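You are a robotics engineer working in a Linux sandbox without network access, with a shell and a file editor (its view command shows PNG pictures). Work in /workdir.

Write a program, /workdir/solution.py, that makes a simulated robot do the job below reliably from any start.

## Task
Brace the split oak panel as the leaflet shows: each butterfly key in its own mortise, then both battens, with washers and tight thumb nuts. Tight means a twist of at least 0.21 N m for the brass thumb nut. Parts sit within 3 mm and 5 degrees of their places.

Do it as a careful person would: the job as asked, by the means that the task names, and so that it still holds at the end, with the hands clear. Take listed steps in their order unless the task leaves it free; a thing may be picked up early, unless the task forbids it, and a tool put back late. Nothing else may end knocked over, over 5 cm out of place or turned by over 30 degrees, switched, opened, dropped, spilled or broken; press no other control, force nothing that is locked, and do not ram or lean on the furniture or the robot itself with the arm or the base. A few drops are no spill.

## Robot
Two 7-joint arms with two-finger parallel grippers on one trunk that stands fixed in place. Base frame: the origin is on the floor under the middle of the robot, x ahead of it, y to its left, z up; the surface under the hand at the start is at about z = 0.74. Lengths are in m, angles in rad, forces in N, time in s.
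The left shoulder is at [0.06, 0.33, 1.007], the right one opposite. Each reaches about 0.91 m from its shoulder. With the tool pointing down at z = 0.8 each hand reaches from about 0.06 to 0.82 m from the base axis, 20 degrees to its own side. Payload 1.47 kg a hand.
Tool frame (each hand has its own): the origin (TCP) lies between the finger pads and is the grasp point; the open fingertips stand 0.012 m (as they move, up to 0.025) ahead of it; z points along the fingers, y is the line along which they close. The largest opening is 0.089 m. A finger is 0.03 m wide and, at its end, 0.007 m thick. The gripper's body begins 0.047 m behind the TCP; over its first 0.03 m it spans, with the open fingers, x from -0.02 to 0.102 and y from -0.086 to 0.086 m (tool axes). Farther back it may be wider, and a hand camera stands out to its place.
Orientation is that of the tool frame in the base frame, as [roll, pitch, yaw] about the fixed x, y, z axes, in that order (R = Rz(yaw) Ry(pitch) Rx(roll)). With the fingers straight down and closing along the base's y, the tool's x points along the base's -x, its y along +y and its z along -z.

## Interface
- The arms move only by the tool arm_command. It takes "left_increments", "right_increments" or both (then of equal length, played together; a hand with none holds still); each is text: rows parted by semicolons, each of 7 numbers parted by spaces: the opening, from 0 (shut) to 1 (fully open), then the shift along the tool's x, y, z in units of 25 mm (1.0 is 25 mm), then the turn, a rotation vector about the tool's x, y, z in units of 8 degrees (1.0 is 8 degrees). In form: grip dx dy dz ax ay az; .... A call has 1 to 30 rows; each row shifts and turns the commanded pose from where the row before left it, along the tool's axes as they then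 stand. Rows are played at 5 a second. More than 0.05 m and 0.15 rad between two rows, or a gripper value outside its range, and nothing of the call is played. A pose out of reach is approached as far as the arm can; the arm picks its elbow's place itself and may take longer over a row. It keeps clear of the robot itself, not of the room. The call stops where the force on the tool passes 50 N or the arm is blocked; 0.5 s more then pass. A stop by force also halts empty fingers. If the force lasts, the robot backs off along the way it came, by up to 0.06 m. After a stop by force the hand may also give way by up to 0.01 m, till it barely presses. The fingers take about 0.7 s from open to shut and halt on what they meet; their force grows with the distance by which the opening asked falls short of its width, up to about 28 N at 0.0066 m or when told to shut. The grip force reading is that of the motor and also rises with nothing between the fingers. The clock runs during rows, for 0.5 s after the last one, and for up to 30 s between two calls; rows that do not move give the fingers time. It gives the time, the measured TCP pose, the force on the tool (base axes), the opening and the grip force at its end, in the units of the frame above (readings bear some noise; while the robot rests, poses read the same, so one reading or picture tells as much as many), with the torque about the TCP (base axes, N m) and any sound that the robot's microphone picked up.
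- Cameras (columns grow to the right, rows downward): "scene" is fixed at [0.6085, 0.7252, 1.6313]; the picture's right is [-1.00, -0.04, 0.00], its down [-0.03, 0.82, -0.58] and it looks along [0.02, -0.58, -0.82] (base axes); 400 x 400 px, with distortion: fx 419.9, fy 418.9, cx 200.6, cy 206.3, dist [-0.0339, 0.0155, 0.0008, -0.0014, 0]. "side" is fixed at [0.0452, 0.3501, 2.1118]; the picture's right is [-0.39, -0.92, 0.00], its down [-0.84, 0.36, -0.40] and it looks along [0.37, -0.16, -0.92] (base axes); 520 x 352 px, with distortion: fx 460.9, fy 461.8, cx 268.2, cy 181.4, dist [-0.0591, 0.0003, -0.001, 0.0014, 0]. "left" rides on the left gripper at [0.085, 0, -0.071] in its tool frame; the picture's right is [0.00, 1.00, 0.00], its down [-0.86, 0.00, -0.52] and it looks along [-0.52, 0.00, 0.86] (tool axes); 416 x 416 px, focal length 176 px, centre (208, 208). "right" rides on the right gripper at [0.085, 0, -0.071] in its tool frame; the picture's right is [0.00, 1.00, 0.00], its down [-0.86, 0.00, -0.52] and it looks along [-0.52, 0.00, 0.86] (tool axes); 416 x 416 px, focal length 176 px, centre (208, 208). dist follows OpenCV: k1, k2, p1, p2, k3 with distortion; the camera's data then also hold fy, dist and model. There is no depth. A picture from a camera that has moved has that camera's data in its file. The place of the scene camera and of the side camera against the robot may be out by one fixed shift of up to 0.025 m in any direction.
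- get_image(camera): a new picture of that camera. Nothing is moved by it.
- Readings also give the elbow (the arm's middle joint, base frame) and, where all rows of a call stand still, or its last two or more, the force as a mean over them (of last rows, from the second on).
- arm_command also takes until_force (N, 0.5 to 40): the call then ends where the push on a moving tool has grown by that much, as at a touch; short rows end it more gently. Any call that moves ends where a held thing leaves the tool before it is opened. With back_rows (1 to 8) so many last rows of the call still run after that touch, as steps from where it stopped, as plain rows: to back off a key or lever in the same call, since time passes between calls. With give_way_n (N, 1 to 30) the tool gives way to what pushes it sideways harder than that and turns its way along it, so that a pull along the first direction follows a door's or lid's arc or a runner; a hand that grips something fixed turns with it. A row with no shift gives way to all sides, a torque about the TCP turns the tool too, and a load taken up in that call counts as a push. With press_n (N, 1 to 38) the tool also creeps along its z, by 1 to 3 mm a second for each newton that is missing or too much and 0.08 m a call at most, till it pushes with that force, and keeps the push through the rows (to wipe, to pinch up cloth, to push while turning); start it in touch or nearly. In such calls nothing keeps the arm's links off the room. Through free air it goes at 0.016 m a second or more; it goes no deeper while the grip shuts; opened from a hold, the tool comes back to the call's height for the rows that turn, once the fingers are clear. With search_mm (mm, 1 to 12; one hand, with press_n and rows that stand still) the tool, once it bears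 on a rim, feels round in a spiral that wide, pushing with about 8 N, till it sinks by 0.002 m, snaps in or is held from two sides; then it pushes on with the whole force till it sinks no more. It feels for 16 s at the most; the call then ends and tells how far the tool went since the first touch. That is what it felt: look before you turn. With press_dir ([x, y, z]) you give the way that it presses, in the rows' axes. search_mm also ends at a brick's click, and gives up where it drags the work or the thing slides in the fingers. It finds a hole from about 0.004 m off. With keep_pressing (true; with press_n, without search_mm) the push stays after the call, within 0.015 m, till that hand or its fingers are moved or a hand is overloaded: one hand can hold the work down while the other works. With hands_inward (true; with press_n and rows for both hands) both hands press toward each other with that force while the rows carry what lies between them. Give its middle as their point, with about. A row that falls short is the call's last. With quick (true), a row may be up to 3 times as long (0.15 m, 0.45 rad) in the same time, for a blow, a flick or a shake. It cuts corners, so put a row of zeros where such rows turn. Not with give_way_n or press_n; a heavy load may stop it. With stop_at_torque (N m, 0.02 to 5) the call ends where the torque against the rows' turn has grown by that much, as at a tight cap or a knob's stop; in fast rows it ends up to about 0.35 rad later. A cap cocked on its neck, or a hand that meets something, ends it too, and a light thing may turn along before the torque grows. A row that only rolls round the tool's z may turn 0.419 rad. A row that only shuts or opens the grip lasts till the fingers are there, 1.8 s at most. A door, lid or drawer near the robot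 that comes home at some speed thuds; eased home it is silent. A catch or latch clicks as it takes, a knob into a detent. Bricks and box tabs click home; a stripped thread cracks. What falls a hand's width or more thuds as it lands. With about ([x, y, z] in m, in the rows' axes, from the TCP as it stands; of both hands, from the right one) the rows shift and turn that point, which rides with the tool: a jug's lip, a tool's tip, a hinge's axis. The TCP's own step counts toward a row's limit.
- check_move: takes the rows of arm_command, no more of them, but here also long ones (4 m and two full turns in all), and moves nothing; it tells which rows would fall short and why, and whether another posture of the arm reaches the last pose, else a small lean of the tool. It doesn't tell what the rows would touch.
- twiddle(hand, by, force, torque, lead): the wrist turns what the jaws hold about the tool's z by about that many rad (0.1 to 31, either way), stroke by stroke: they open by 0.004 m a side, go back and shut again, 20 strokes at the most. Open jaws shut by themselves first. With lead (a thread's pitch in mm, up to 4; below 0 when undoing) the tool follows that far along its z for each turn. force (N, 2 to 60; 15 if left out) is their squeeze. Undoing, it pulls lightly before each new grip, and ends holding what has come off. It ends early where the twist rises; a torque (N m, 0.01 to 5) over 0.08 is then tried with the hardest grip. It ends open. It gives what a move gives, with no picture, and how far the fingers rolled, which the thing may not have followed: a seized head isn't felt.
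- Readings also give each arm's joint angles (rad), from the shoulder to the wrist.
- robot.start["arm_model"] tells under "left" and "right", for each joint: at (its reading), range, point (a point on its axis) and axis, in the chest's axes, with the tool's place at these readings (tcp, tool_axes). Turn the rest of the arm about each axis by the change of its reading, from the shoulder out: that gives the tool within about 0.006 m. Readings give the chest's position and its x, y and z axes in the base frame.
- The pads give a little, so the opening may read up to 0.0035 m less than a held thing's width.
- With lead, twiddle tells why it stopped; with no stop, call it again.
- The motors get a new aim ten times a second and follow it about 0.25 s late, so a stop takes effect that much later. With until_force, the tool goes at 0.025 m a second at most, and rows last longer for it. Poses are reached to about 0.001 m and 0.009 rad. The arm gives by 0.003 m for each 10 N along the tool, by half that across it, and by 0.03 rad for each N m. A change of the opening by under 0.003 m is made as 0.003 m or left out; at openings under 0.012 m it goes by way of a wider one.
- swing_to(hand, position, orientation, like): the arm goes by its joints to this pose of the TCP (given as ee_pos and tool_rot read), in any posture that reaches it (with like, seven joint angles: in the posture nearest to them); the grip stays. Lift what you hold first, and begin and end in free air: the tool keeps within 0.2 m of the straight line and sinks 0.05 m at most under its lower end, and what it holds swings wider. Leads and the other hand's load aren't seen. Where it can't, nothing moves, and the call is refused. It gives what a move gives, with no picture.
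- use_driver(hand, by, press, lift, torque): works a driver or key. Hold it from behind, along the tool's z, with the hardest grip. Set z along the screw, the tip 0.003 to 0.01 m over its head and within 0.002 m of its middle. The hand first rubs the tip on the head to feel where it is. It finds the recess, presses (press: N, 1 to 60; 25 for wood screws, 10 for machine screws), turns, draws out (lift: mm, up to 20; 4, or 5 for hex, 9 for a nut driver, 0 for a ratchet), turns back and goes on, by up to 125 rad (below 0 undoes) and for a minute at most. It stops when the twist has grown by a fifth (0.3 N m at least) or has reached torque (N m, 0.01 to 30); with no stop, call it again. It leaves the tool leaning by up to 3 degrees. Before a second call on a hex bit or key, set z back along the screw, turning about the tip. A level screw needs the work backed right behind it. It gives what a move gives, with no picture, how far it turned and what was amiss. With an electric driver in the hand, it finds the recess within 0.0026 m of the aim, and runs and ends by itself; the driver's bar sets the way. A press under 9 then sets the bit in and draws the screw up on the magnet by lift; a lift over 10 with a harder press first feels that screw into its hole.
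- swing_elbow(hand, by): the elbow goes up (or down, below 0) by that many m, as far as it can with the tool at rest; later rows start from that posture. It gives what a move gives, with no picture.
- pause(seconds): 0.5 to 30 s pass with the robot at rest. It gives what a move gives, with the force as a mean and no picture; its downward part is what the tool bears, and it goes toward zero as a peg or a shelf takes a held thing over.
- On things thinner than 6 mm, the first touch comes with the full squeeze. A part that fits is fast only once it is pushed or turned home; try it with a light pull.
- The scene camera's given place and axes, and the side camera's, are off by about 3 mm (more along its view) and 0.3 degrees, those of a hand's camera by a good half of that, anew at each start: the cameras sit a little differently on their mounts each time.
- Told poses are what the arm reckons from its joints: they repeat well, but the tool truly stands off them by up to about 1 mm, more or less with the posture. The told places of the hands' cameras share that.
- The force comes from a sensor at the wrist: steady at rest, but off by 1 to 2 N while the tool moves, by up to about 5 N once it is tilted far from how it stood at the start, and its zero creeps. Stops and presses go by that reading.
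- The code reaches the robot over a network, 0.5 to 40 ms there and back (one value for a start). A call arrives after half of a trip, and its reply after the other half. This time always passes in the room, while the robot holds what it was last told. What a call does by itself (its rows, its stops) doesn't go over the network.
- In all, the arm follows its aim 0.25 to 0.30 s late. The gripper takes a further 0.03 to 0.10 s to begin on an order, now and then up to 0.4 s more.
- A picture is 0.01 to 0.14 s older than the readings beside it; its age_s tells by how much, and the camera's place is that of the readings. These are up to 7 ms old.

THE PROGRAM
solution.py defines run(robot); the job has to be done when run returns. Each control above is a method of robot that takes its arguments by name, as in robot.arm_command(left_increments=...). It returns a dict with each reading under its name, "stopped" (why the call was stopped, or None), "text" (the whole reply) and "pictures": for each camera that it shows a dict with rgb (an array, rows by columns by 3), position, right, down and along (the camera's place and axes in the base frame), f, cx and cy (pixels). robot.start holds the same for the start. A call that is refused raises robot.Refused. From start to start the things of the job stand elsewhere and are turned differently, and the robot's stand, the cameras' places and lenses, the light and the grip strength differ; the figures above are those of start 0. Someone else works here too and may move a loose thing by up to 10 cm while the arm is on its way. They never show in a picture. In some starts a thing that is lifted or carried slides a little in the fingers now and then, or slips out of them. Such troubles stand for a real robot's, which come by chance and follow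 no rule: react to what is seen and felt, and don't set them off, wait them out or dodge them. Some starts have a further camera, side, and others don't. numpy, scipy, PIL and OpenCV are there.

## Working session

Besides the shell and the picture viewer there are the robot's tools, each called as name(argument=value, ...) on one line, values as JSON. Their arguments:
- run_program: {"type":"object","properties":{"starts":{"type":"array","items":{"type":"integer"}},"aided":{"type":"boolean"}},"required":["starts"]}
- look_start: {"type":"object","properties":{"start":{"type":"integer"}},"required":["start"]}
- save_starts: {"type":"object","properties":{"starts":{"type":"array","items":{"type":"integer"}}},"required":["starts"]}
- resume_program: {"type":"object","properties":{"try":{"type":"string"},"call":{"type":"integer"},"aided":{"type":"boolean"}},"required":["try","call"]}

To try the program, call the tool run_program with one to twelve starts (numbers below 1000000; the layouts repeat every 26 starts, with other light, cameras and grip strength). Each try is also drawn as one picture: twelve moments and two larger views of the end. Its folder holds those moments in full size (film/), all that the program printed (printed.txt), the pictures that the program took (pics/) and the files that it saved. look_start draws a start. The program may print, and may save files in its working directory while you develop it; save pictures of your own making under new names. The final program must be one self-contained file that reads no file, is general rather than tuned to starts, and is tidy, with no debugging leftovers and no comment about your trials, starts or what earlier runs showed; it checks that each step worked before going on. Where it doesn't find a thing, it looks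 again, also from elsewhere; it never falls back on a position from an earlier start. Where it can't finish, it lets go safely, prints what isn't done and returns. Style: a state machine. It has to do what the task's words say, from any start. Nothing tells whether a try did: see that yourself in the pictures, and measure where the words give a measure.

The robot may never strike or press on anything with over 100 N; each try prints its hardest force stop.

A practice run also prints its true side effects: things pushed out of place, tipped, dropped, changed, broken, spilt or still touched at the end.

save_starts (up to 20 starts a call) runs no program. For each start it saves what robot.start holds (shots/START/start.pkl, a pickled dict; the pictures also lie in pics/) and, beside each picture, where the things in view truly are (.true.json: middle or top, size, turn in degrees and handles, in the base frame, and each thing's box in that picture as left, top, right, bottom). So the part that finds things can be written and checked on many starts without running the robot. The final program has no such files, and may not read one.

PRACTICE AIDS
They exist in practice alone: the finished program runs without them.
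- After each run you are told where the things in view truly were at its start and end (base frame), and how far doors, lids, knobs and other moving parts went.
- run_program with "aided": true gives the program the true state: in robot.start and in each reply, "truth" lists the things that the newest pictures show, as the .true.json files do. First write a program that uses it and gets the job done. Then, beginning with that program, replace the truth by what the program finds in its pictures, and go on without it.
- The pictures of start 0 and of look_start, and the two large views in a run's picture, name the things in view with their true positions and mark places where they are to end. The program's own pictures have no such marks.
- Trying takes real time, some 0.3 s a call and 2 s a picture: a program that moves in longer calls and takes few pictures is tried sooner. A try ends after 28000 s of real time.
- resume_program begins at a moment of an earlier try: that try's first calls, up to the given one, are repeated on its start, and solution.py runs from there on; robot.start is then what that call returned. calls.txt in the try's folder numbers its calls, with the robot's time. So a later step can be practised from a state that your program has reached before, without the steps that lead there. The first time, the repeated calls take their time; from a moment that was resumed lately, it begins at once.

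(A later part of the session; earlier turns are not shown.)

```bash
cd /workdir; cat src/f_plan.py
```

```text
# --------------------------------------------------------------------------- room to move

WORK_AREA = Grid.around((0.60, 0.10), 0.50, 0.80, 0.002)
MARGINS = (0.002, 0.004, 0.008, 0.014)


def filled(blocks, spacing):
    """Points all through six-sided blocks, each given by its eight corners."""
    clouds = []
    for block in blocks:
        cloud = block.reshape(2, 2, 2, 3)
        for axis in range(3):
            low, high = np.take(cloud, 0, axis), np.take(cloud, 1, axis)
            count = 1 + math.ceil(np.linalg.norm(high - low, axis=-1).max() / spacing)
            cloud = np.linspace(low, high, count, axis=axis)
        clouds.append(cloud.reshape(-1, 3))
    return np.vstack(clouds)


@lru_cache(maxsize=1024)
def finger_points(opening):
    blocks = finger_blocks(opening)
    return np.vstack([filled(blocks[::3], 0.004), filled(blocks, 0.008)])


@lru_cache(maxsize=None)
def part_points(shape):
    half_x, half_y = shape.length / 2, shape.width / 2
    return filled([box_corners((-half_x, half_x), (-half_y, half_y), (0.0, shape.height))], 0.008)


BODY_POINTS = filled(BODY_BLOCKS, 0.02)


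class Relief:
    """How high things stand over each cell of the work area."""

    def __init__(self, panel, leaflet, parts, bare):
        self.bare, self.grown = bare, {}
        mat = rectangle(*np.add(PANEL_SIZE, 2 * CRADLE_MARGIN))
        block = rectangle(BLOCK_LENGTH, BLOCK_LENGTH)
        tops = [(mat, MAT_HEIGHT - PANEL_HEIGHT)]
        tops += [(block + corner - np.sign(corner) * BLOCK_LENGTH / 2, BLOCK_HEIGHT - PANEL_HEIGHT) for corner in mat]
        tops += [(rectangle(*PANEL_SIZE), 0.0)] + [(mortise(key), -MORTISE_DEPTH) for key in KEYS]
        things = [apply(stud, at_height(circle(0.007), 0.0)) for stud in studs(panel)]
        things += [apply(part.frame, at_height(outline(part.shape), part.shape.height)) if part.tilt < 0.01
                   else at_height(part.footprint, part.corners()[:, 2].max()) for part in parts]
        heights = np.full((WORK_AREA.rows, WORK_AREA.columns), TABLE_Z, np.float32)
        for top in [apply(panel, at_height(*top)) for top in tops] + sorted(things, key=lambda top: top[0, 2]):
            WORK_AREA.paint([top], top[0, 2], heights)
        self.tent = np.zeros_like(heights)
        if leaflet is not None:
            x, y, _ = np.moveaxis(apply(np.linalg.inv(leaflet), WORK_AREA.points(TABLE_Z)), -1, 0)
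            wall = x > LEAFLET_DEPTH + 0.005        # the leaflet stands with its back to a wall
            beside = np.abs(y) > LEAFLET_WIDTH / 2 + 0.005
            self.tent = np.float32(ramp(x, -0.006, LEAFLET_LEAN - 0.006) * LEAFLET_HEIGHT * ~beside + wall)
        self.heights = np.maximum(heights, TABLE_Z + self.tent)
        self.floor = cv2.erode(self.heights, np.ones((3, 3)))

    def over(self, points, margin):
        """How far each point is above the highest thing within the margin round it."""
        if margin not in self.grown:
            size = 2 * round(margin / WORK_AREA.cell) + 1
            self.grown[margin] = cv2.dilate(self.heights, cv2.getStructuringElement(cv2.MORPH_ELLIPSE, (size, size)))
        return points[:, 2] - WORK_AREA.values(self.grown[margin], points)

    def touches(self, tool, opening, margin=MARGINS[0]):
        """Whether the gripper at this pose comes within the margin of something; its body keeps farther off."""
        return (self.over(apply(tool, finger_points(round(opening, 3))), margin).min() < 0.0
                or self.over(apply(tool, BODY_POINTS), 2 * margin + 0.004).min() < 0.006)

    def crowding(self, tool, opening):
        """The cost of the things round the gripper at this pose; endless where it would touch one."""
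        cost = next((price for margin, price in zip(MARGINS, (math.inf, 0.5, 0.15, 0.04))
                     if self.touches(tool, opening, margin)), 0.0)
        fingers = apply(tool, finger_points(round(opening, 3)))
        low = fingers[fingers[:, 2] < TABLE_Z + 0.02]
        return cost + (0.5 * np.mean(1 - WORK_AREA.values(self.bare, low)) if len(low) else 0.0)

    def headroom(self, tool, points):
        """How far the tool has to rise for these points of it to pass well over everything."""
        places = apply(tool, points)
        foreign = TABLE_Z + 0.02 * (1 - WORK_AREA.values(self.bare, places)) - places[:, 2]
        return 0.015 + max(-self.over(places, 0.02).min(), foreign.max())

    def route(self, hand, goal, opening):
        """Poses that take a hand up, across and down to the goal, no higher than they need to be."""
        points = [finger_points(round(width, 3)) for width in (hand.opening, opening)] + [BODY_POINTS]
        if hand.held:
            points.append(apply(hand.held.frame, part_points(hand.held.shape)))
        points, start, routes = np.vstack(points), hand.tool, []
        stride = 0.025 if hand.held else 0.04
        straight = between(hand.name, start, goal, 0.01, start_turn=hand.turn)
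        for back in (0.0, 0.07, 0.14, 0.22):
            via = flat(-back, 0.0, 0.0) @ straight[len(straight) // 2]
            path = [start, *between(hand.name, start, via, stride, start_turn=hand.turn),
                    *between(hand.name, via, goal, stride)]
            level = max(tool[2, 3] + self.headroom(tool, points) for tool in path)
            path = [raised(tool, max(level - tool[2, 3], 0.0)) for tool in path]
            spans = [wrist(hand.name, tool)[0] for tool in path]
            strain = max(max(spans) - WRIST_REACH, WRIST_NEAREST - min(spans), 0.0)
            routes.append((6 * level + back + 20 * strain, path))
        return min(routes, key=lambda route: route[0])[1] + [goal]

    def free_spots(self, radius):
        """Places on the bare table with this much room round them."""
        free = (self.bare > 0.5) & (self.heights < TABLE_Z + 0.001)
        room = cv2.distanceTransform(free.astype(np.uint8), cv2.DIST_L2, 5) * WORK_AREA.cell
        return WORK_AREA.points(TABLE_Z)[::10, ::10][room[::10, ::10] > radius]


# --------------------------------------------------------------------------- grips

TILTS = (0.0, 0.07, -0.07, 0.14, -0.14, 0.21, 0.3, -0.25, 0.4, -0.45, 0.5, 0.6, 0.7, 0.8, 0.9, 1.0)
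FITTING_TILT = 0.15         # a part is fitted with the tool at least this upright
MAX_ROLL = 0.8
SKEWS = ((0.0, 0.0), (0.25, 0.0), (-0.25, 0.0), (0.0, 0.12), (0.0, -0.12), (0.0, 0.24), (0.0, -0.24))   # yaw, roll
PAD_SPOTS = (0.0, 0.007, -0.007, 0.0125, -0.0125)       # where a part may lie across the pads' width
PAD_DEPTH, PAD_RIM = 0.008, 0.0015                      # and how far in from their tips, at the most and the least
TIP_CLEARANCE = 0.0012
RELEASE = 0.010             # how much the fingers open to let go
HOVER = 0.05


@dataclass(frozen=True)
class Hold:
    """A line through a part along which the fingers can close, in the part's frame."""
    point: tuple
    axis: tuple
    width: float
    tip: float = 0.0        # if the part can be fitted while held so: the height of the fingers' lowest corner

    def squared(self, part, tool):
        """The part's frame in the tool's, once the pads have squared it up between them."""
        held = np.linalg.inv(tool) @ part.frame
        point, axis = apply(held, np.array(self.point)), held[:3, :3] @ self.axis
        return pose(point * [1, 0, 1], np.cross(axis, [0, 1, 0])) @ pose(-point) @ held


def holds(shape):
    faces = [Hold((0.0, 0.0, shape.height / 2), (0, 0, sign), shape.height) for sign in (1, -1)]
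    if shape.round:
        z, tip = (0.0055, TIP_CLEARANCE) if shape is WASHER else (0.0095, 0.003)
        return [Hold((0.0, 0.0, z), (x, y, 0), shape.width, tip) for x, y in circle(2.0, 24)] + faces
    if shape is BATTEN:
        return [hold for x in (0.0, -0.02, 0.02, -0.045, 0.045) for sign in (1, -1) for hold in (
            Hold((x, 0.0, 0.011), (0, sign, 0), shape.width, 0.005 * (abs(x) < 0.03)),
            Hold((x, 0.0, shape.height / 2), (0, 0, sign), shape.height))]
    across = shape.waist + (shape.width - shape.waist) * FINGER_HALF_WIDTH / (shape.length / 2)
    return [hold for sign in (1, -1) for hold in (Hold((0.0, 0.0, 0.014), (sign, 0, 0), shape.length, 0.012),
                                                  Hold((0.0, 0.0, 0.014), (0, sign, 0), across))] + faces


def same_ways(shape, frame):
    """The frames in which a part looks just as it does in this one."""
    turns = np.radians(np.arange(0, 360, 15 if shape.round else 180))
    return [frame @ flat(0.0, 0.0, 0.0, turn) for turn in turns]


def backed_off(tool, by):
    """The tool drawn back from between what it grips: upward, but in the plane of its pads."""
    return pose(by * unit(UP - tool[2, 1] * tool[:3, 1])) @ tool


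def posture_cost(name, tool):
    """Endless out of reach; else it grows toward the limits of the arm."""
    if not (in_reach(name, tool) and in_reach(name, raised(tool, HOVER), slack=0.006)):
        return math.inf
    span, turn = wrist(name, tool)
    return (0.15 * float(ramp(span, WRIST_REACH - 0.03, WRIST_REACH))
            + 0.03 * abs(turn) + 0.2 * max(abs(turn) - 2.0, 0.0))


def best_landing(name, held, frames, relief, opening):
    """The cheapest of these frames to set a part down in, held so in the tool's frame: (cost, frame)."""
    best = (math.inf, None)
    for frame in frames:
        tool = frame @ np.linalg.inv(held)
        cost = posture_cost(name, tool)
        if cost < best[0]:
            best = min(best, (cost + relief.crowding(tool, opening), frame), key=lambda option: option[0])
    return best


def righting(shape, held):
    """How to lean the tool so that a held part comes to stand as near upright as it can.

    Returns the cost of the work that is then left, and the lean in the tool's axes.
    """
    options = []
    for up in (held[:3, 2], -held[:3, 2])[:1 if shape.collar else 2]:
        axis, angle = unit(np.cross(up, -UP) + [0.0, 1e-9, 0.0]), angle_between(up, -UP)
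        limit = 1 / max(abs(axis[0]) / MAX_ROLL, axis[1] / max(TILTS), axis[1] / min(TILTS))
        topples = math.atan2(COLLAR_WIDTH if shape.collar else shape.width, shape.height) - 0.15
        quarters = 0 if angle - limit < topples else 1 if angle - limit < math.pi / 2 + 0.3 else 2
        wanted = angle - quarters * math.pi / 2
        options.append((3 * quarters + 2 * max(wanted - limit, 0.0), axis * min(wanted, limit)))
    return min(options, key=lambda option: option[0])


@dataclass
class Grip:
    cost: float
    hand: str = None
    hold: Hold = None
    tool: np.ndarray = None
    opening: float = 0.0    # of the fingers as they go down round the part
    place: object = None    # where the part goes straight to; without one it is first set down in easy reach


class GripPlanner:
    """Looks for the cheapest way to pick a part up: for one of its places if it can go there at once."""

    def __init__(self, part, relief, places, panel, failed):
        self.part, self.relief, self.places, self.panel, self.failed = part, relief, places, panel, failed
        self.corners = part.corners()
        self.best = Grip(math.inf)

    def plan(self, names):
        ways = []
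        for hold, (yaw, roll) in product(holds(self.part.shape), SKEWS):
            x, y, z = self.part.frame[:3, :3] @ hold.axis
            slope = math.asin(np.clip(z, -1, 1)) + roll
            if abs(slope) <= MAX_ROLL and not (yaw and self.part.shape.kind != "key"):
                line = flat(0, 0, 0, math.atan2(y, x) - math.pi / 2 + yaw) @ pose(turn=(slope, 0.0, 0.0))
                cost = abs(slope) + abs(yaw) + abs(roll) * (1.5 + 20 * hold.width) + 4 * abs(hold.point[0])
                fits = hold.tip and not (yaw or roll) and self.part.tilt < 0.01
                ways += [(cost + abs(tilt), hold, line, tilt, True) for tilt in TILTS
                         if fits and abs(tilt) < FITTING_TILT]
                ways += [(cost + abs(tilt) + 1.0, hold, line, tilt, False) for tilt in TILTS]
        for cost, hold, line, tilt, direct in sorted(ways, key=lambda way: way[0]):
            if cost >= self.best.cost:
                break
            tool = line @ tool_pose((0.0, 0.0, 0.0), 0.0, tilt)
            if not direct:
                cost += righting(self.part.shape, hold.squared(self.part, tool))[0]
            for name in names:
                if cost < self.best.cost:
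                    self.weigh(cost, name, hold, tool, direct)
        return self.best if self.best.hand else None

    def placings(self, hold, tool, opening, direct):
        """Poses of a tool, turned like this one, that have the hold's line between the pads, with their costs."""
        point = apply(self.part.frame, np.array(hold.point))
        reach = min((finger_points(round(width, 3)) @ tool[2, :3]).min() for width in (opening, hold.width))
        lowest = self.corners[:, 2].min() + (hold.tip if direct else TIP_CLEARANCE)
        aside, _, ahead = np.abs((self.part.frame[:3, :3] @ hold.axis) @ tool[:3, :3]) * hold.width / 2
        for spot, rise in [(0.0, 0.0)] if direct else product(PAD_SPOTS, (0.0, 0.003, 0.006)):
            rim = pose(point) @ tool @ pose((-spot, 0.0, -fingertip(hold.width)))
            depth = min((lowest - reach - rim[2, 3]) / tool[2, 2], PAD_DEPTH + ahead) - rise
            if direct or (depth - ahead >= PAD_RIM and abs(spot) + aside <= FINGER_HALF_WIDTH - PAD_RIM):
                cost = 0.0 if direct else 20 * abs(spot) + 60 * (PAD_DEPTH + ahead - depth)
                yield cost, rim @ pose((0.0, 0.0, depth))

    def weigh(self, cost, name, hold, turned_tool, direct):
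        extent = 2 * np.abs((self.corners - apply(self.part.frame, np.array(hold.point))) @ turned_tool[:3, 1]).max()
        for play, price in ((0.018, 0.0), (0.011, 0.2), (0.006, 0.7)):
            opening = min(extent + play, MAX_OPENING)
            for extra, tool in self.placings(hold, turned_tool, opening, direct):
                total = cost + price + extra + 20 * max(extent + 0.006 - MAX_OPENING, 0.0)
                if total < self.best.cost:
                    total += posture_cost(name, tool) + sum(alike(tool, other) for other in self.failed)
                if total >= self.best.cost or any(self.relief.touches(*stage) for stage in (
                        (tool, opening), (tool, hold.width), (backed_off(tool, 0.02), opening))):
                    continue
                onward, place = self.best_place(name, hold, tool) if direct else (0.0, None)
                total += self.relief.crowding(tool, opening) + onward
                if total < self.best.cost:
                    self.best = Grip(total, name, hold, tool, opening, place)

    def best_place(self, name, hold, tool):
        held = hold.squared(self.part, tool)
        options = [(best_landing(name, held, same_ways(place.shape, self.panel @ place.seat), self.relief,
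                                 hold.width + RELEASE)[0] + place.price(name, self.panel), place)
                   for place in self.places]
        return min(options, key=lambda option: option[0], default=(math.inf, None))


def alike(tool, other):
    return distance(tool[:3, 3], other[:3, 3]) < 0.015 and np.trace(tool[:3, :3].T @ other[:3, :3]) > 2.9


# --------------------------------------------------------------------------- the leaflet's steps

@dataclass(eq=False)
class Place:
    """Where a part belongs, in the panel's frame."""
    name: str
    shape: Shape
    seat: np.ndarray        # the part's frame once it is home
    entry: float            # its height over the seat when it first meets the mortise's rim or the stud
    slide: float = 0.0      # its height over the seat when it has been pushed as far as it goes
    done: bool = False

    def price(self, name, panel):
        """A nut has to be turned with the tool upright, which takes more reach than setting it on."""
        if self.shape is not NUT:
            return 0.0
        x, y, z = (panel @ self.seat)[:3, 3]
        return posture_cost(name, tool_pose((x, y, z + 0.03), bearing(name, (x, y)) + math.pi))

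    def has(self, part, panel):
        """Whether this part sits here, as far down as a push would take it."""
        there = np.linalg.inv(panel @ self.seat) @ part.frame
        askew = 0.0 if part.shape.round else abs(wrap(heading(there), math.pi))
        return (part.shape is self.shape and part.tilt < 0.25 and askew < 0.06
                and math.hypot(*there[:2, 3]) < 0.004 and -0.004 < there[2, 3] < self.slide + 0.003)


def leaflet_steps():
    sides = {"first": -1, "second": 1}
    corners = {f"{end} stud of the {side} batten": (sx * STUD_X, sy * STUD_Y)
               for side, sy in sides.items() for end, sx in (("far", 1), ("near", -1))}
    on_washer = BATTEN.height + WASHER.height
    return [[Place(key.name, key, flat(0.0, MORTISE_Y[key], -MORTISE_DEPTH), MORTISE_DEPTH) for key in KEYS],
            [Place(f"{side} batten", BATTEN, flat(0.0, sy * STUD_Y, 0.0), STUD_HEIGHT) for side, sy in sides.items()],
            [Place(f"washer on the {name}", WASHER, flat(*xy, BATTEN.height), STUD_HEIGHT - BATTEN.height)
             for name, xy in corners.items()],
            [Place(f"thumb nut on the {name}", NUT, flat(*xy, on_washer), STUD_HEIGHT - on_washer,
                   STUD_HEIGHT - on_washer - NUT_LEAD_IN) for name, xy in corners.items()]]
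```

```bash
cd /workdir; sed -n 1,270p src/g_job.py
```

```text
# --------------------------------------------------------------------------- the job

class State(Enum):
    LOCATE = auto()         # find the panel and the leaflet
    CALIBRATE = auto()      # measure the panel and the hand cameras against each other
    SURVEY = auto()         # find the loose parts
    CHOOSE = auto()         # settle on the next part and the grip for it
    SEARCH = auto()         # look round for a part that is not where it should be
    INSPECT = auto()        # see from close by whether it lies at a likely spot, and how
    PICK = auto()
    SET_DOWN = auto()       # lay the part where it can be gripped afresh
    FIT = auto()
    THREAD = auto()
    TIGHTEN = auto()
    CHECK = auto()
    RECOVER = auto()
    FINISH = auto()
    DONE = auto()


FAMILIES = ((KEYS, 0.002), ((BATTEN,), 0.003), ((WASHER,), 0.002), ((NUT,), 0.002))     # with the cell to search by
SURVEY_SPOTS = {"left": ((0.15, -0.08), (0.15, 0.10), (0.22, 0.29), (0.04, 0.30), (-0.18, 0.28), (-0.19, 0.0)),
                "right": ((0.21, -0.28), (0.03, -0.29), (-0.18, -0.24))}     # from the panel's middle
LEAST_MATCH, LEAST_INSPECTED, LEAST_BETWEEN_FINGERS, LEAST_SEATED = 0.45, 0.25, 0.2, 0.4     # scores that count
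MAX_SETBACKS, MAX_PICKS, MAX_SEARCH_ROUNDS = 25, 70, 4
STROKE, MAX_STROKES = 4.5, 14
TWIST = 0.27                # N m: what a nut is tightened with
PROOF_TWIST = TIGHT + 0.04  # and what it then has to stand


class Job:
    def __init__(self, robot):
        self.robot = robot
        readings = dict(robot.start)
        self.hands = {name: Hand(robot, name, readings) for name in SIDE}
        self.hand = self.hands["right"]     # the hand at work; the other waits at its side
        self.panel = self.leaflet = self.palette = None
        self.bare = np.zeros((WORK_AREA.rows, WORK_AREA.columns), np.float32)
        self.steps = leaflet_steps()
        self.loose = []                     # the parts that lie about
        self.strangers = []                 # things that look like parts but belong to other work
        self.part = self.grip = self.place = None
        self.sought = self.last_seen = None
        self.leads, self.failed_grips = [], []
        self.setbacks = self.picks = self.search_rounds = self.fit_tries = 0

    def run(self, state=State.LOCATE):
        while state is not State.DONE:
            try:
                state = getattr(self, state.name.lower())()
            except Setback as setback:
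                print(f"{state.name.lower()}: {setback}")
                self.setbacks += 1
                state = (State.DONE if state is State.FINISH else
                         State.FINISH if self.setbacks > MAX_SETBACKS else State.RECOVER)

    # ----------------------------------------------------------------------- what is known

    @property
    def places(self):
        return [place for step in self.steps for place in step]

    @property
    def fitted(self):
        return [Part(place.shape, self.panel @ place.seat) for place in self.places if place.done]

    @property
    def open_mortises(self):
        return [place.shape for place in self.steps[0] if not place.done]

    @property
    def next_places(self):
        """The open places of the leaflet's first unfinished step."""
        for step in self.steps:
            if not all(place.done for place in step):
                return [place for place in step if not place.done]
        return []

    def missing(self, shape):
        return (sum(place.shape is shape and not place.done for place in self.places)
                - sum(part.shape is shape for part in self.loose))

    def relief(self, but=None):
        parts = [part for part in self.loose if part is not but] + self.fitted
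        return Relief(self.panel, self.leaflet, parts, self.bare)

    def table_only(self, view):
        bodies = [panel_corners(self.panel), panel_corners(self.panel, CRADLE_MARGIN)[4:]]
        bodies += [part.corners() for part in self.fitted]
        return view.without(bodies + ([] if self.leaflet is None else [leaflet_corners(self.leaflet)]))

    def silhouettes(self, views, shape):
        """Rates poses of a part in these views, leaving out the known things of its colour."""
        bodies = [part.corners(0.001) for part in self.loose + self.fitted + self.strangers
                  if part.shape.kind == shape.kind]
        if shape is NUT:
            bodies += [apply(stud, box_corners((-0.003, 0.003), (-0.003, 0.003), (0.001, -0.012)))
                       for stud in studs(self.panel)]
        if self.leaflet is not None:
            bodies.append(leaflet_corners(self.leaflet))
        return Silhouettes([view.without(bodies) for view in views], shape, self.palette)

    def shows(self, views, part):
        return Silhouettes(views, part.shape, self.palette).rate(part.frame[None], 0.002)[0]

    # ----------------------------------------------------------------------- moving about

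    def travel(self, goal, opening=None):
        width = self.hand.opening if opening is None else opening
        self.hand.go(*self.relief().route(self.hand, goal, width), opening=opening)
        self.hand.raise_elbow()
        self.hand.check_hold()

    def park(self):
        """Take the hand to its side, and the arm back to its rest posture even if it cannot go straight there."""
        try:
            self.travel(self.hand.rest)
        except Setback:
            if not self.hand.wound_up:
                raise
        self.hand.swing_to_rest()

    def use(self, name):
        """Work with this hand from now on."""
        if self.hand.name != name or self.hand.wound_up:
            self.park()
        self.hand = self.hands[name]

    def use_nearest(self, spot):
        self.use(min(SIDE, key=lambda name: distance(spot, SHOULDER[name]) - 0.06 * (name == self.hand.name)))

    def look_from(self, *tools):
        """Pictures from those of these poses that are in reach once they are raised clear of everything."""
        relief, gripper = self.relief(), np.vstack([finger_points(MAX_OPENING), BODY_POINTS])
        views = []
        for tool in tools:
            tool = raised(tool, max(relief.headroom(tool, gripper), 0.0))
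            if in_reach(self.hand.name, tool, slack=0.01):
                self.travel(tool, MAX_OPENING)
                views.append(self.hand.look())
        return views

    def look_down(self, spot, height):
        return self.look_from(overhead(self.hand.name, spot, height))

    def look_all_round(self, aside):
        views = []
        for name in sorted(SIDE, key=lambda name: name != self.hand.name):
            self.use(name)
            views += self.look_from(*(overhead(name, self.panel[:2, 3] + spot + aside, 0.26)
                                      for spot in SURVEY_SPOTS[name]))
        return views

    # ----------------------------------------------------------------------- getting one's bearings

    def locate(self):
        if self.setbacks == 0:
            views = [View(self.robot.start["pictures"][name], hand.tool, hand.opening)
                     for name, hand in self.hands.items()]
        else:
            views = []
            for name, hand in self.hands.items():
                hand.swing_to_rest()
                hand.go(overhead(name, (0.45 + 0.05 * (self.setbacks % 3), 0.1 + 0.1 * SIDE[name]), 0.42))
                views.append(hand.look())
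                hand.go(hand.rest)
        for hand in self.hands.values():
            hand.swing_to_rest()
        panel = next((panel for panel in map(find_panel, views) if panel is not None), None)
        if panel is None:
            raise Setback("the panel is not to be seen")
        self.panel, self.leaflet = panel, find_leaflet(views, panel)
        return State.CALIBRATE

    def calibrate(self):
        for name in ("right", "left"):
            self.use(name)
            away = self.panel[:2, 3] - SHOULDER[name][:2]
            spot = SHOULDER[name][:2] + unit(away) * min(np.linalg.norm(away), 0.62)
            views = self.look_from(*(tool_pose((*spot, self.panel[2, 3] + 0.15), bearing(name, spot) + math.pi + turn)
                                     for turn in (-1.3, 0.0, 1.3)), overhead(name, spot, 0.25))
            result = calibrate(views, self.panel, self.open_mortises) if len(views) > 2 else None
            if result is None:
                raise Setback(f"the {name} camera's pictures of the panel do not agree")
            self.hand.mount, self.panel = result
            self.hand.cast = oak_tint(views, self.panel)
        return State.SURVEY

    def survey(self):
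        views = self.look_all_round(0.0)
        leaflet = find_leaflet(views, self.panel)
        self.leaflet = self.leaflet if leaflet is None else leaflet
        views = [self.table_only(view) for view in views]
        self.bare = bare_table(views, self.panel, WORK_AREA)
        found = [part for shapes, cell in FAMILIES
                 for part in match(views, shapes, Grid.around(self.panel[:2, 3] + [0.03, 0.0], 0.39, 0.48, cell))]
        for part in sorted(found, key=lambda part: -part.score):
            if part.score < LEAST_MATCH or any(overlap(part, other) for other in self.loose + self.strangers):
                continue
            around = at_height(circle(0.06) + part.position, TABLE_Z)
            on_this_table = not part.shape.round or np.mean(WORK_AREA.values(self.bare, around)) > 0.25
            if on_this_table and self.missing(part.shape) > 0:
                self.loose.append(part)
            elif part.shape.round:
                self.strangers.append(part)
        self.palette = Palette()
        for view in views:
            self.palette.learn(view, self.loose)
        return State.CHOOSE

    # ----------------------------------------------------------------------- finding a part again

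    def search(self):
        """Gather the likeliest spots: first round where the part was last seen, then all over the table."""
        if self.leads:
            return State.INSPECT
        self.search_rounds += 1
        if self.search_rounds > MAX_SEARCH_ROUNDS:
            print(f"the {self.sought.name} is not to be found")
            return State.FINISH
        if self.last_seen is not None and self.search_rounds == 1:
            self.use_nearest(self.last_seen)
            outward = unit(self.last_seen - SHOULDER[self.hand.name][:2])
            views = self.look_from(*(overhead(self.hand.name, self.last_seen + by * outward, 0.28)
                                     for by in (0.0, -0.09)))
            grid = Grid.around(self.last_seen, 0.25, 0.25, 0.003)
        else:
            views = self.look_all_round(circle(0.08, 3)[self.search_rounds % 3] - [0.03, 0.0])
            grid = Grid.around(self.panel[:2, 3], 0.45, 0.58, 0.003)
        if views:
            self.leads = self.silhouettes(views, self.sought).spots(self.relief(), grid)[:3]
        return State.SEARCH

    def inspect(self):
        spot = self.leads.pop(0)
        self.use_nearest(spot)
        name, height = self.hand.name, 0.16 if self.sought is BATTEN else 0.11
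        turns = np.array([-2.2, -0.75, 0.75, 2.2]) * math.copysign(1, -self.hand.turn)
        views = self.look_from(overhead(name, spot, 0.19), *(close_up(name, spot, height, turn) for turn in turns))
        relief, half, found = self.relief(), 0.025 + self.sought.length / 4, []
        for shape in {place.shape for place in self.next_places if len(views) > 1}:
            silhouettes = self.silhouettes(views, shape)
            found += [silhouettes.search(near, relief)
                      for near in silhouettes.spots(relief, Grid.around(spot, half, half, 0.002))[:2]]
        part = max(found, key=lambda part: part.score, default=None)
        if part is None or part.score < LEAST_INSPECTED:
            return State.SEARCH
        self.leads, self.search_rounds = [], 0
        if self.missing(part.shape) <= 0:       # this one has been moved too
            self.loose = [other for other in self.loose if other.shape is not part.shape]
        self.place = next((place for place in self.next_places if place.has(part, self.panel)), None)
        if self.place is None:
            self.loose.append(part)
        elif part.shape is NUT:
            return State.THREAD
        else:
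            self.place.done = True
        return State.CHOOSE

    # ----------------------------------------------------------------------- fetching a part

    def plan_grip(self, part, names=tuple(SIDE)):
        places = [place for place in self.next_places if place.shape is part.shape]
        return GripPlanner(part, self.relief(but=part), places, self.panel, self.failed_grips).plan(names)

    def choose(self):
        if not self.next_places or self.picks >= MAX_PICKS:
            return State.FINISH
        wanted = [place.shape for place in self.next_places]
        self.sought = next((shape for shape in wanted if self.missing(shape) > 0), None)
```

```bash
cd /workdir; sed -n 270,520p src/g_job.py; cat dev/log.py dev/x_inject.py dev/lg dev/resume.py
```

```text
        self.sought = next((shape for shape in wanted if self.missing(shape) > 0), None)
        if self.sought:
            return State.SEARCH
        options = [(self.plan_grip(part), part) for part in self.loose if part.shape in wanted]
        options = [(grip.cost + 0.3 * (grip.hand != self.hand.name) - 20 * part.inspected, grip, part)
                   for grip, part in options if grip]
        if not options:
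            self.part = next(part for part in self.loose if part.shape in wanted)
            self.take_up()
            raise Setback(f"there is no room to grip the {self.part.shape.name}")
        _, self.grip, self.part = min(options, key=lambda option: option[0])
        return State.PICK

    def take_up(self):
        """From here on the part counts as missing, unless it is seen in its place or laid down again."""
        self.loose.remove(self.part)
        self.last_seen = self.part.position

    def sighting(self, views, part):
        """The part as these views show it on the table near where it was last seen, or None."""
        half = part.shape.length / 2 + 0.025
        grid = Grid.around(part.position, half, half, 0.002 if part.shape is BATTEN else 0.001)
        found = match([self.table_only(view) for view in views], (part.shape,), grid)
        return next((other for other in found
                     if distance(other.position, part.position) < 0.015 and other.score > LEAST_MATCH), None)

    def pick(self):
        self.use(self.grip.hand)
        self.picks += 1
        hand, part, name = self.hand, self.part, self.part.shape.name
        if not part.inspected:
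            seen = self.sighting(self.look_down(part.position, 0.19), part)
            part.frame = seen.frame if seen else part.frame
            self.grip = seen and self.plan_grip(part, (hand.name,))
        grip = self.grip
        if grip:
            self.failed_grips.append(grip.tool)     # till it has worked
            self.travel(backed_off(grip.tool, HOVER), grip.opening)
        self.take_up()
        if not grip or not (part.inspected or self.shows([hand.look()], part) > LEAST_BETWEEN_FINGERS):
            raise Setback(f"the {name} does not lie as it did")
        hand.settle(backed_off(grip.tool, np.ptp(part.corners()[:, 2])), within=0.0006, tries=2)
        if hand.feel_to(grip.tool, 4.0):
            if hand.tool[2, 3] > grip.tool[2, 3] + 0.003:
                raise Setback(f"the fingers met something on their way down round the {name}")
            hand.go(backed_off(hand.tool, 0.001))
        hand.open_to(0.0)
        excess = hand.opening - grip.hold.width
        if excess < -0.004 or hand.opening > grip.opening - 0.003:
            raise Setback(f"the fingers closed to {hand.opening * 1000:.0f} mm, which is not the {name}")
        hand.held, hand.held_width = Part(part.shape, grip.hold.squared(part, hand.tool)), hand.opening
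        hand.feel(0.012, 12.0)
        self.failed_grips.pop()
        self.place, self.fit_tries = grip.place if excess < 0.003 else None, 0
        return State.FIT if self.place else State.SET_DOWN

    def landings(self, lean, spot):
        """The frames that the held part may have on a spot of the table, with the tool leaning so."""
        hand, held = self.hand, self.hand.held
        tool = FINGERS_DOWN @ pose(turn=lean)
        part = replace(held, frame=tool @ held.frame)
        fingers = apply(tool, finger_points(round(hand.held_width + RELEASE, 3)))
        foot = (*part.position, min(part.corners()[:, 2].min(), fingers[:, 2].min() - 0.0005))
        return [flat(*spot, yaw) @ pose(np.negative(foot)) @ part.frame for yaw in np.radians(np.arange(0, 360, 30))]

    def plan_landing(self, lean):
        """The frame to lay the held part down in that best suits the next grip, or None."""
        hand, held, relief = self.hand, self.hand.held, self.relief()
        spots = [spot for room in (0.035, 0.01) for spot in sorted(
            relief.free_spots(held.shape.length / 2 + room),
            key=lambda spot: distance(spot, hand.tool[:3, 3]) + distance(spot, self.panel[:3, 3]))[::2]
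            if 0.3 < distance(spot, SHOULDER["left"]) < 0.66]
        options = []
        for spot in spots:
            frames = self.landings(lean, spot)
            for some in (frames[:4], frames[4:8], frames[8:]):
                cost, frame = best_landing(hand.name, held.frame, some, relief, hand.held_width + RELEASE)
                if frame is not None:
                    onward = self.plan_grip(levelled(lying(Part(held.shape, frame)), relief))
                    options.append((cost + (onward.cost if onward else 20.0) + 0.01 * len(options), frame))
            if len(options) >= 18:
                break
        return min(options, key=lambda option: option[0], default=(0.0, None))[1]

    def set_down(self):
        """Lay the held part on the bare table, as near upright as the tool can lean it."""
        hand, held = self.hand, self.hand.held
        lean = righting(held.shape, held.frame)[1]
        frames = (self.plan_landing(share * lean) for share in (1.0, 0.85, 0.6, 0.0))
        frame = next((frame for frame in frames if frame is not None), None)
        if frame is None:
            raise Setback(f"there is no free spot for the {held.shape.name}")
        self.travel(raised(frame @ np.linalg.inv(held.frame), 0.018))
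        hand.feel(-0.026, 3.0)
        part = Part(held.shape, hand.tool @ held.frame)
        self.let_go()
        if self.part.tilt < 0.01 and part.tilt < 0.05 and self.fit_tries == 0:
            self.loose.append(Part(held.shape, flat(*part.position, TABLE_Z, heading(part.frame))))
        else:
            self.last_seen, self.leads = part.position, [part.position]
        return State.CHOOSE

    def let_go(self):
        hand = self.hand
        hand.held = None
        hand.open_to(hand.opening + RELEASE)
        hand.go(backed_off(hand.tool, 0.035))

    # ----------------------------------------------------------------------- fitting it

    def measure_hold(self, view):
        """Fit the held part's frame to its edges in a picture. Flat pads leave it only a slide or a swing."""
        held = self.hand.held
        closing = np.abs(held.frame[1, :3])
        spread = (*np.array([0.002, 0.002, 0.0005]) * (1 - 0.85 * closing), *(0.004 + 0.016 * closing))
        fits = {slide: fit_pose([view], part_edges(held.shape), held.frame @ flat(0.0, 0.0, -slide), spread,
                                (5, 3, 2), in_hand=True) for slide in (0.0, 0.003, 0.006)}
        fit = fits[max(fits, key=lambda slide: fits[slide].match - 0.08 * (slide > 0))]
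        if fit.match < 0.5:
            raise Setback(f"the {held.shape.name} has shifted in the fingers")
        held.frame = fit.frame

    def measure_panel(self, views):
        """The panel's frame as the arm reckons it in this posture."""
        held = self.hand.held
        views = [view.without([part.corners(0.002) for part in self.fitted + [Part(held.shape, view.tool @ held.frame)]])
                 for view in views]
        fit = fit_pose(views, panel_edges(self.open_mortises), self.panel,
                       (0.002, 0.002, 0.001, 0.002, 0.002, 0.01), (5, 3, 2), faint=0.6)
        if fit.match < 0.6:
            raise Setback("the panel is not where it was")
        self.panel = flat(*fit.frame[:3, 3], heading(fit.frame))

    def fit(self):
        hand, place, held = self.hand, self.place, self.hand.held
        self.fit_tries += 1
        _, frame = best_landing(hand.name, held.frame, same_ways(place.shape, self.panel @ place.seat),
                                self.relief(), hand.held_width + RELEASE)
        if frame is None:
            return State.SET_DOWN
        seat = np.linalg.inv(self.panel) @ frame

        def over_seat(height):
            return raised(self.panel @ seat @ np.linalg.inv(held.frame), height)

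        def height():
            return hand.tool[2, 3] - over_seat(0.0)[2, 3]

        self.travel(over_seat(place.entry + 0.035))
        views = [hand.look()]
        self.measure_hold(views[0])
        hand.go(over_seat(place.entry + 0.012))
        self.measure_panel(views + [hand.look()])
        hand.settle(over_seat(place.entry + 0.003))
        for _ in range(3):
            hand.feel(place.slide - height() - 0.003, 4.0, shift=0.003)
            if height() < place.slide + 0.0025:
                break
            hand.press(10.0, search_mm=3)
        hand.press(10.0)
        hand.check_hold()
        if height() > place.slide + 0.002:
            raise Setback(f"the {place.name} stops {(height() - place.slide) * 1000:.0f} mm short")
        self.last_seen = frame[:2, 3]
        if place.shape is NUT:
            return State.THREAD
        self.let_go()
        return State.CHECK

    def around_nut(self, height, turn):
        """The upright pose that grips a nut this high over its seat, with the wrist turned so far."""
        x, y, z = (self.panel @ self.place.seat)[:3, 3]
        return tool_pose((x, y, z + height + 0.004 + fingertip(NUT.width)),
                         bearing(self.hand.name, (x, y)) + math.pi + turn)

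    def regrip_nut(self, height, turn):
        hand = self.hand
        hand.open_to(NUT.width + RELEASE)
        hand.roll(hand.turn - turn)
        hand.settle(tool_pose(self.around_nut(height, turn)[:3, 3], yaw_and_lean(hand.tool)[0]), within=0.0006, tries=1)
        hand.open_to(0.0)
        if abs(hand.opening - NUT.width) > 0.003:
            raise Setback(f"the {self.place.name} is not between the fingers")

    def thread(self):
        """Run the nut down its stud, stroke by stroke under a light push, till it begins to bind."""
        if not self.hand.held:
            self.use(min(SIDE, key=lambda name: self.place.price(name, self.panel)))
            self.travel(self.around_nut(0.03, STROKE / 2), NUT.width + RELEASE)
        self.hand.held = None
        for stroke in range(MAX_STROKES):
            sunk = stroke * STROKE / (2 * math.pi) * THREAD_PITCH_MM / 1000
            self.regrip_nut(max(self.place.slide - sunk, 0.0), STROKE / 2)
            if self.hand.roll(STROKE, press_n=4.0, stop_at_torque=0.1):
                return State.TIGHTEN
        raise Setback(f"the {self.place.name} does not take its thread")

    def tighten(self):
        hand = self.hand
        for _ in range(4):
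            self.regrip_nut(0.0, 0.0)
            hand.call("twiddle", hand=hand.name, by=3.0, force=25, torque=TWIST, lead=THREAD_PITCH_MM)
            self.regrip_nut(0.0, 0.0)
            if hand.resists(PROOF_TWIST):
                self.let_go()
                return State.CHECK
        raise Setback(f"the {self.place.name} does not get tight")

    def check(self):
        part = Part(self.place.shape, self.panel @ self.place.seat)
        if self.shows([self.hand.look(), *self.look_down(part.position, 0.20)], part) < LEAST_SEATED:
            raise Setback(f"the {self.place.name} is not to be seen in its place")
        self.place.done, self.last_seen = True, None
        return State.CHOOSE

    # ----------------------------------------------------------------------- setbacks and the end

    def recover(self):
        hand = self.hand
        if self.palette is None:
            return State.LOCATE
        if hand.held:
            self.last_seen = Part(hand.held.shape, hand.tool @ hand.held.frame).position
        low = hand.tool[2, 3] < self.panel[2, 3] + STUD_HEIGHT + 0.035
        if hand.holding and not (low and hand.feel(0.045, 20.0)):
            self.use(hand.name)
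            return State.FIT if self.place and self.fit_tries < 2 else State.SET_DOWN
        if low or hand.held:
            self.let_go()
        return State.CHOOSE

    def finish(self):
        for place in self.places:
            if not place.done:
                print(f"not done: the {place.name}")
        if self.hand.holding:
            self.hand.feel(TABLE_Z - self.hand.tool[2, 3], 3.0, shift=0.01)
        if self.panel is not None:
            self.let_go()
            self.park()
        return State.DONE


def run(robot):
    Job(robot).run()
import pickle as _pickle, sys as _sys, re as _re, time as _time
np.set_printoptions(precision=1,suppress=True,linewidth=200)
_count=[0]; _L=open('log.txt','w'); _T=[0.0]; _N=[0]; _JOB=[None]; _SEEN={}
def _log(*a): _L.write('%6.1f #%d '%(_T[0],_N[0])+' '.join(str(x) for x in a)+'\n'); _L.flush()
_print=print
def print(*a): _print('%.0f'%_T[0],*[str(x)[:130] for x in a]); _log('PRINT',*a)
def _six(A,B):
    d=np.linalg.inv(A)@B; return np.r_[d[:3,3],Rotation.from_matrix(d[:3,:3]).as_rotvec()]*1000
def _state():
    f=_sys._getframe(1)
    while f and f.f_code.co_name.upper() not in State.__members__: f=f.f_back
    return f.f_code.co_name if f else 'x'
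_look=Hand.look
def _logged_look(self):
    v=_look(self)
    tag=_state()+('D' if _sys._getframe(1).f_code.co_name=='look_from' else '')
    J=_JOB[0]
    _pickle.dump(dict(png=cv2.imencode('.png',v.rgb.astype(np.uint8))[1],f=v.focal,cx=208.,cy=208.,tool=v.tool,opening=v.opening,mount=v.mount,cast=v.cast,hand=self.name,t=self.readings['t'],truth=self.readings.get('truth'),
        panel=J and J.panel,leaflet=J and J.leaflet,held=self.held and (self.held.shape.name,self.held.frame),place=J and J.place and J.place.name,done=J and [p.name for p in J.places if p.done],part=J and J.part and (J.part.shape.name,J.part.frame)),open('v_%03d_%s_%s.pkl'%(_count[0],self.name[0],tag),'wb'))
    _log('  look',_count[0],tag); v.number=_count[0]; _count[0]+=1
    return v
Hand.look=_logged_look
_call=Hand.call
def _logged_call(self,control,**k):
    j0=self.read('joint angles'); p0=self.tool; t0=self.readings['t']
    r=_call(self,control,**k); _N[0]+=1; _T[0]=self.readings['t']
    if control.startswith('swing'): _log('    SWING',self.name[0],control,np.round(j0,2).tolist(),'->',np.round(self.read('joint angles'),2).tolist(),'tool moved',_six(p0,self.tool)[:3],r['stopped'],'%.1fs'%(_T[0]-t0)); return r
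    if control!='get_image':
        opt={a:b for a,b in k.items() if 'increments' not in a and a not in('press_dir','hand')}
        short=_re.findall(r'fell short[^\n]*|[^\n]*(?:first touch|sound|rolled|search)[^\n]*',r['text'])
        if opt or r['stopped'] or short or _sys._getframe(2).f_code.co_name=='open_to':
            _log('   ',self.name[0],control[:7],opt,'pos',self.tool[:3,3]*1000,'w %.1f'%(self.opening*1000),'F',self.read('ft_force'),'Tz %.3f'%self.read('wrist_torque')[2],'yaw %.3f'%yaw_and_lean(self.tool)[0],'j7 %.2f'%self.turn,'STOP '+r['stopped'][:70] if r['stopped'] else '',[s[:160] for s in short] or '')
    return r
Hand.call=_logged_call
_fit_pose=fit_pose
def fit_pose(views,edges,frame,*a,**k):
    r=_fit_pose(views,edges,frame,*a,**k); n=_sys._getframe(1).f_code.co_name
    if n!='search': _log('  fit',n,_six(frame,r.frame),'match %.2f seen %.2f'%(r.match,r.seen))
    return r
def _parts(tr): return [(t['name'].split()[-1][:3]+t['name'][0],*[round(c*1000) for c in t['centre']],t['yaw'],t.get('tilt')) for t in tr or [] if any(k in t['name'] for k in('key','batten','washer','thumb'))]
def _near(J,kind,at):
    return sorted([p for p in _parts(J.hand.readings.get('truth')) if p[0][:3]==kind[:3]],key=lambda p:np.linalg.norm(p[1:3]-np.array(at[:2])*1000))[:1]
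def _pd(p): return '%s %s tilt %.0f yaw %.0f sc %.2f'%(p.shape.name,apply(p.frame,p.shape.middle)*1000,np.degrees(p.tilt),np.degrees(heading(p.frame)),p.score)
_search=Silhouettes.search
def _logged_search(self,spot,relief):
    p=_search(self,spot,relief); _log('  found',_pd(p),'truth',_near(_JOB[0],p.shape.kind,p.position)); return p
Silhouettes.search=_logged_search
_shows=Job.shows
def _logged_shows(self,views,part):
    r=_shows(self,views,part); _log('  shows %.2f'%r,part.shape.name,apply(part.frame,part.shape.middle)*1000,'truth',_near(self,part.shape.kind,part.position)); return r
Job.shows=_logged_shows
def _dump(J,name):
    P=lambda p: p and (p.shape.name,p.frame,p.inspected)
    _pickle.dump(dict(state=name,panel=J.panel,leaflet=J.leaflet,bare=cv2.imencode('.png',(J.bare*255).astype(np.uint8))[1],loose=[P(p) for p in J.loose],strangers=[P(p) for p in J.strangers],done=[p.done for p in J.places],hand=J.hand and J.hand.name,
        palette=J.palette and {k:v.astype(np.uint16) for k,v in J.palette.counts.items()},last_seen=J.last_seen,leads=J.leads,failed=J.failed_grips,fit_tries=J.fit_tries,
        hands={n:(h.mount,P(h.held),h.held_width,h.grip,h.cast) for n,h in J.hands.items()},part=P(J.part),place=J.place and J.place.name,readings={k:v for k,v in J.hands['left'].readings.items() if k.startswith(('left_','right_'))}),__import__('gzip').open('s_%04d_%s.pkl.gz'%(_N[0],name),'wb',1))
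def _gd(g,part):
    yaw,lean=yaw_and_lean(g.tool); l=lean@g.tool[:3,:3]; h=g.hold.squared(part,g.tool); p=apply(h,np.array(g.hold.point))
    ax=(part.frame[:3,:3]@g.hold.axis)@g.tool[:3,:3]
    return f'{g.hand[0]} w{g.hold.width*1000:.0f} t{l[1]:.2f} r{l[0]:.2f} skew{np.arccos(min(ax[1],1)):.2f} u{p[0]*1000:.0f} d{(fingertip(g.hold.width)-p[2])*1000:.1f} o{(g.opening-g.hold.width)*1000:.0f} c{g.cost:.2f} {g.place.name if g.place else "STAGE"}'
def _wrap(name):
    f=getattr(Job,name)
    def g(self,*a,**k):
        _JOB[0]=self; c0=_time.process_time()
        if name in('recover','thread','choose','set_down'): _dump(self,name)
        _log(name.upper(),self.hand and self.hand.name,self.place.name if name in('fit','tighten','check') else '')
        try: r=f(self,*a,**k)
        finally:
            if name=='pick' and self.grip: _log('  grip',_pd(self.part),_gd(self.grip,self.part))
        if name=='survey': _log('  loose',[(p.shape.name[:7],*np.round(p.position,3).tolist(),round(float(p.score),2)) for p in self.loose],'strangers',[(p.shape.name[:7],*np.round(p.position,3).tolist(),round(float(p.score),2)) for p in self.strangers])
        if name=='calibrate': _log('  panel',self.panel[:3,3]*1000)
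        if name=='search': _log('  leads',np.array(self.leads)*1000 if not self.leads else [(l*1000).round().tolist() for l in self.leads])
        if _time.process_time()-c0>8: _log('  CPU %.0f'%(_time.process_time()-c0))
        return r
    setattr(Job,name,g)
for _s in State:
    if _s is not State.DONE: _wrap(_s.name.lower())
_sighting=Job.sighting
def _logged_sighting(self,view,part):
    r=_sighting(self,view,part); _log('  sight',part.shape.name,r and ('%.2f'%r.score,(r.position-part.position)*1000)); return r
Job.sighting=_logged_sighting
_settle=Hand.settle
def _logged_settle(self,goal,**k):
    _settle(self,goal,**k); _log('  settled',(self.tool[:3,3]-goal[:3,3])*1000,_six(goal,self.tool)[3:],'goal',goal[:3,3]*1000)
Hand.settle=_logged_settle
_plan_landing=Job.plan_landing
def _logged_landing(self,lean):
    r=_plan_landing(self,lean); _log('  landing lean',np.round(lean,2).tolist(),r is not None and _pd(Part(self.hand.held.shape,r))); return r
Job.plan_landing=_logged_landing
# dev only: lets go of parts on the way now and then, to exercise the recovery
import random as _random
_RNG=[None]; _CHANCE=0.35; _LEFT=[5]
_travel=Job.travel
def _dropping_travel(J,goal,opening=None):
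    h=J.hand
    if _RNG[0] is None: _RNG[0]=_random.Random(int(abs(sum(J.robot.start['left_ee_pos']))*1e4)+_SEED)
    rng=_RNG[0]
    if not(h.held and _LEFT[0]>0 and _state() in('fit','set_down') and rng.random()<_CHANCE*(0.3 if J.part.inspected else 1)*(1.5 if h.held.shape is NUT else 1)): return _travel(J,goal,opening)
    _LEFT[0]-=1
    steps=h.steps_through(J.relief().route(h,goal,h.opening))
    k=max(1,round(len(steps)*(rng.uniform(0.55,0.97) if rng.random()<0.7 else rng.uniform(0.1,0.6))))
    k=min(k,len(steps)-1); w=(h.held_width+0.004)/MAX_OPENING
    rows=[[0 if i<k else w,*np.divide(s[:3],ROW_SHIFT),*np.divide(s[3:],ROW_TURN)] for i,s in enumerate(steps[:k+3])]
    for f in range(0,len(rows),30):
        h.call('arm_command',**{h.name+'_increments':';'.join(' '.join('%.5f'%v for v in r) for r in rows[f:f+30])})
    h.open_to(0.0)
    raise Setback('INJECTED drop of '+h.held.shape.name)
Job.travel=_dropping_travel
_SEED=0
#!/bin/bash
# lg RUN [FROM TO]: compact log
f=$(ls -d /workdir/runs/$1* | head -1)/log.txt
if [ -z "$2" ]; then grep -E "PRINT|  grip |  found|landing|CPU|leads" $f | cut -c1-190
else awk -v a=$2 -v b=$3 '$1>=a && $1<=b' $f | grep -v "  look " | cut -c1-${4:-210}; fi
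#!/usr/bin/env python3
# resume.py RUN CALL [STATE] [extra.py]: builds solution.py that takes up the job from a state dump
import sys,glob,base64,subprocess,zlib,gzip
run,call=sys.argv[1],int(sys.argv[2])
f=sorted(glob.glob(f'/workdir/runs/{run}/s_{call:04d}_*.pkl.gz'))[-1]
state=sys.argv[3] if len(sys.argv)>3 else ''
blob=base64.b64encode(zlib.compress(gzip.open(f,'rb').read(),9)).decode()
open('/workdir/dev/_resume.py','w').write(f'''
import base64 as _b64, zlib as _zl
def restored(robot):
    D=_pickle.loads(_zl.decompress(_b64.b64decode("{blob}")))
    shapes={{s.name:s for s in (*KEYS,BATTEN,WASHER,NUT)}}
    P=lambda p: p and Part(shapes[p[0]],p[1],0.9,p[2])
    for k,v in D['readings'].items(): robot.start.setdefault(k,v)
    J=Job(robot); _JOB[0]=J; _N[0]={call}
    J.panel,J.leaflet,J.bare=D['panel'],D['leaflet'],cv2.imdecode(D['bare'],0).astype(np.float32)/255
    J.loose=[P(p) for p in D['loose']]; J.strangers=[P(p) for p in D['strangers']]
    J.palette=Palette(); J.palette.counts={{k:v.astype(np.float32) for k,v in D['palette'].items()}}
    J.last_seen,J.leads,J.failed_grips,J.fit_tries=D['last_seen'],D['leads'],D['failed'],D['fit_tries']
    for p,d in zip(J.places,D['done']): p.done=d
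    for n,(m,h,w,g,c) in D['hands'].items(): H=J.hands[n]; H.mount,H.held,H.held_width,H.grip,H.cast=m,P(h),w,g,c
    J.hand=J.hands[D['hand']]; J.part=P(D['part']); J.place=next((p for p in J.places if p.name==D['place']),None)
    return J,State[("{state}" or D['state']).upper()]
def run(robot):
    J,s=restored(robot); J.run(s)
''')
subprocess.run(['/workdir/dev/build.sh','dev/log.py','dev/_resume.py',*sys.argv[4:]],check=True)
print(f)
```

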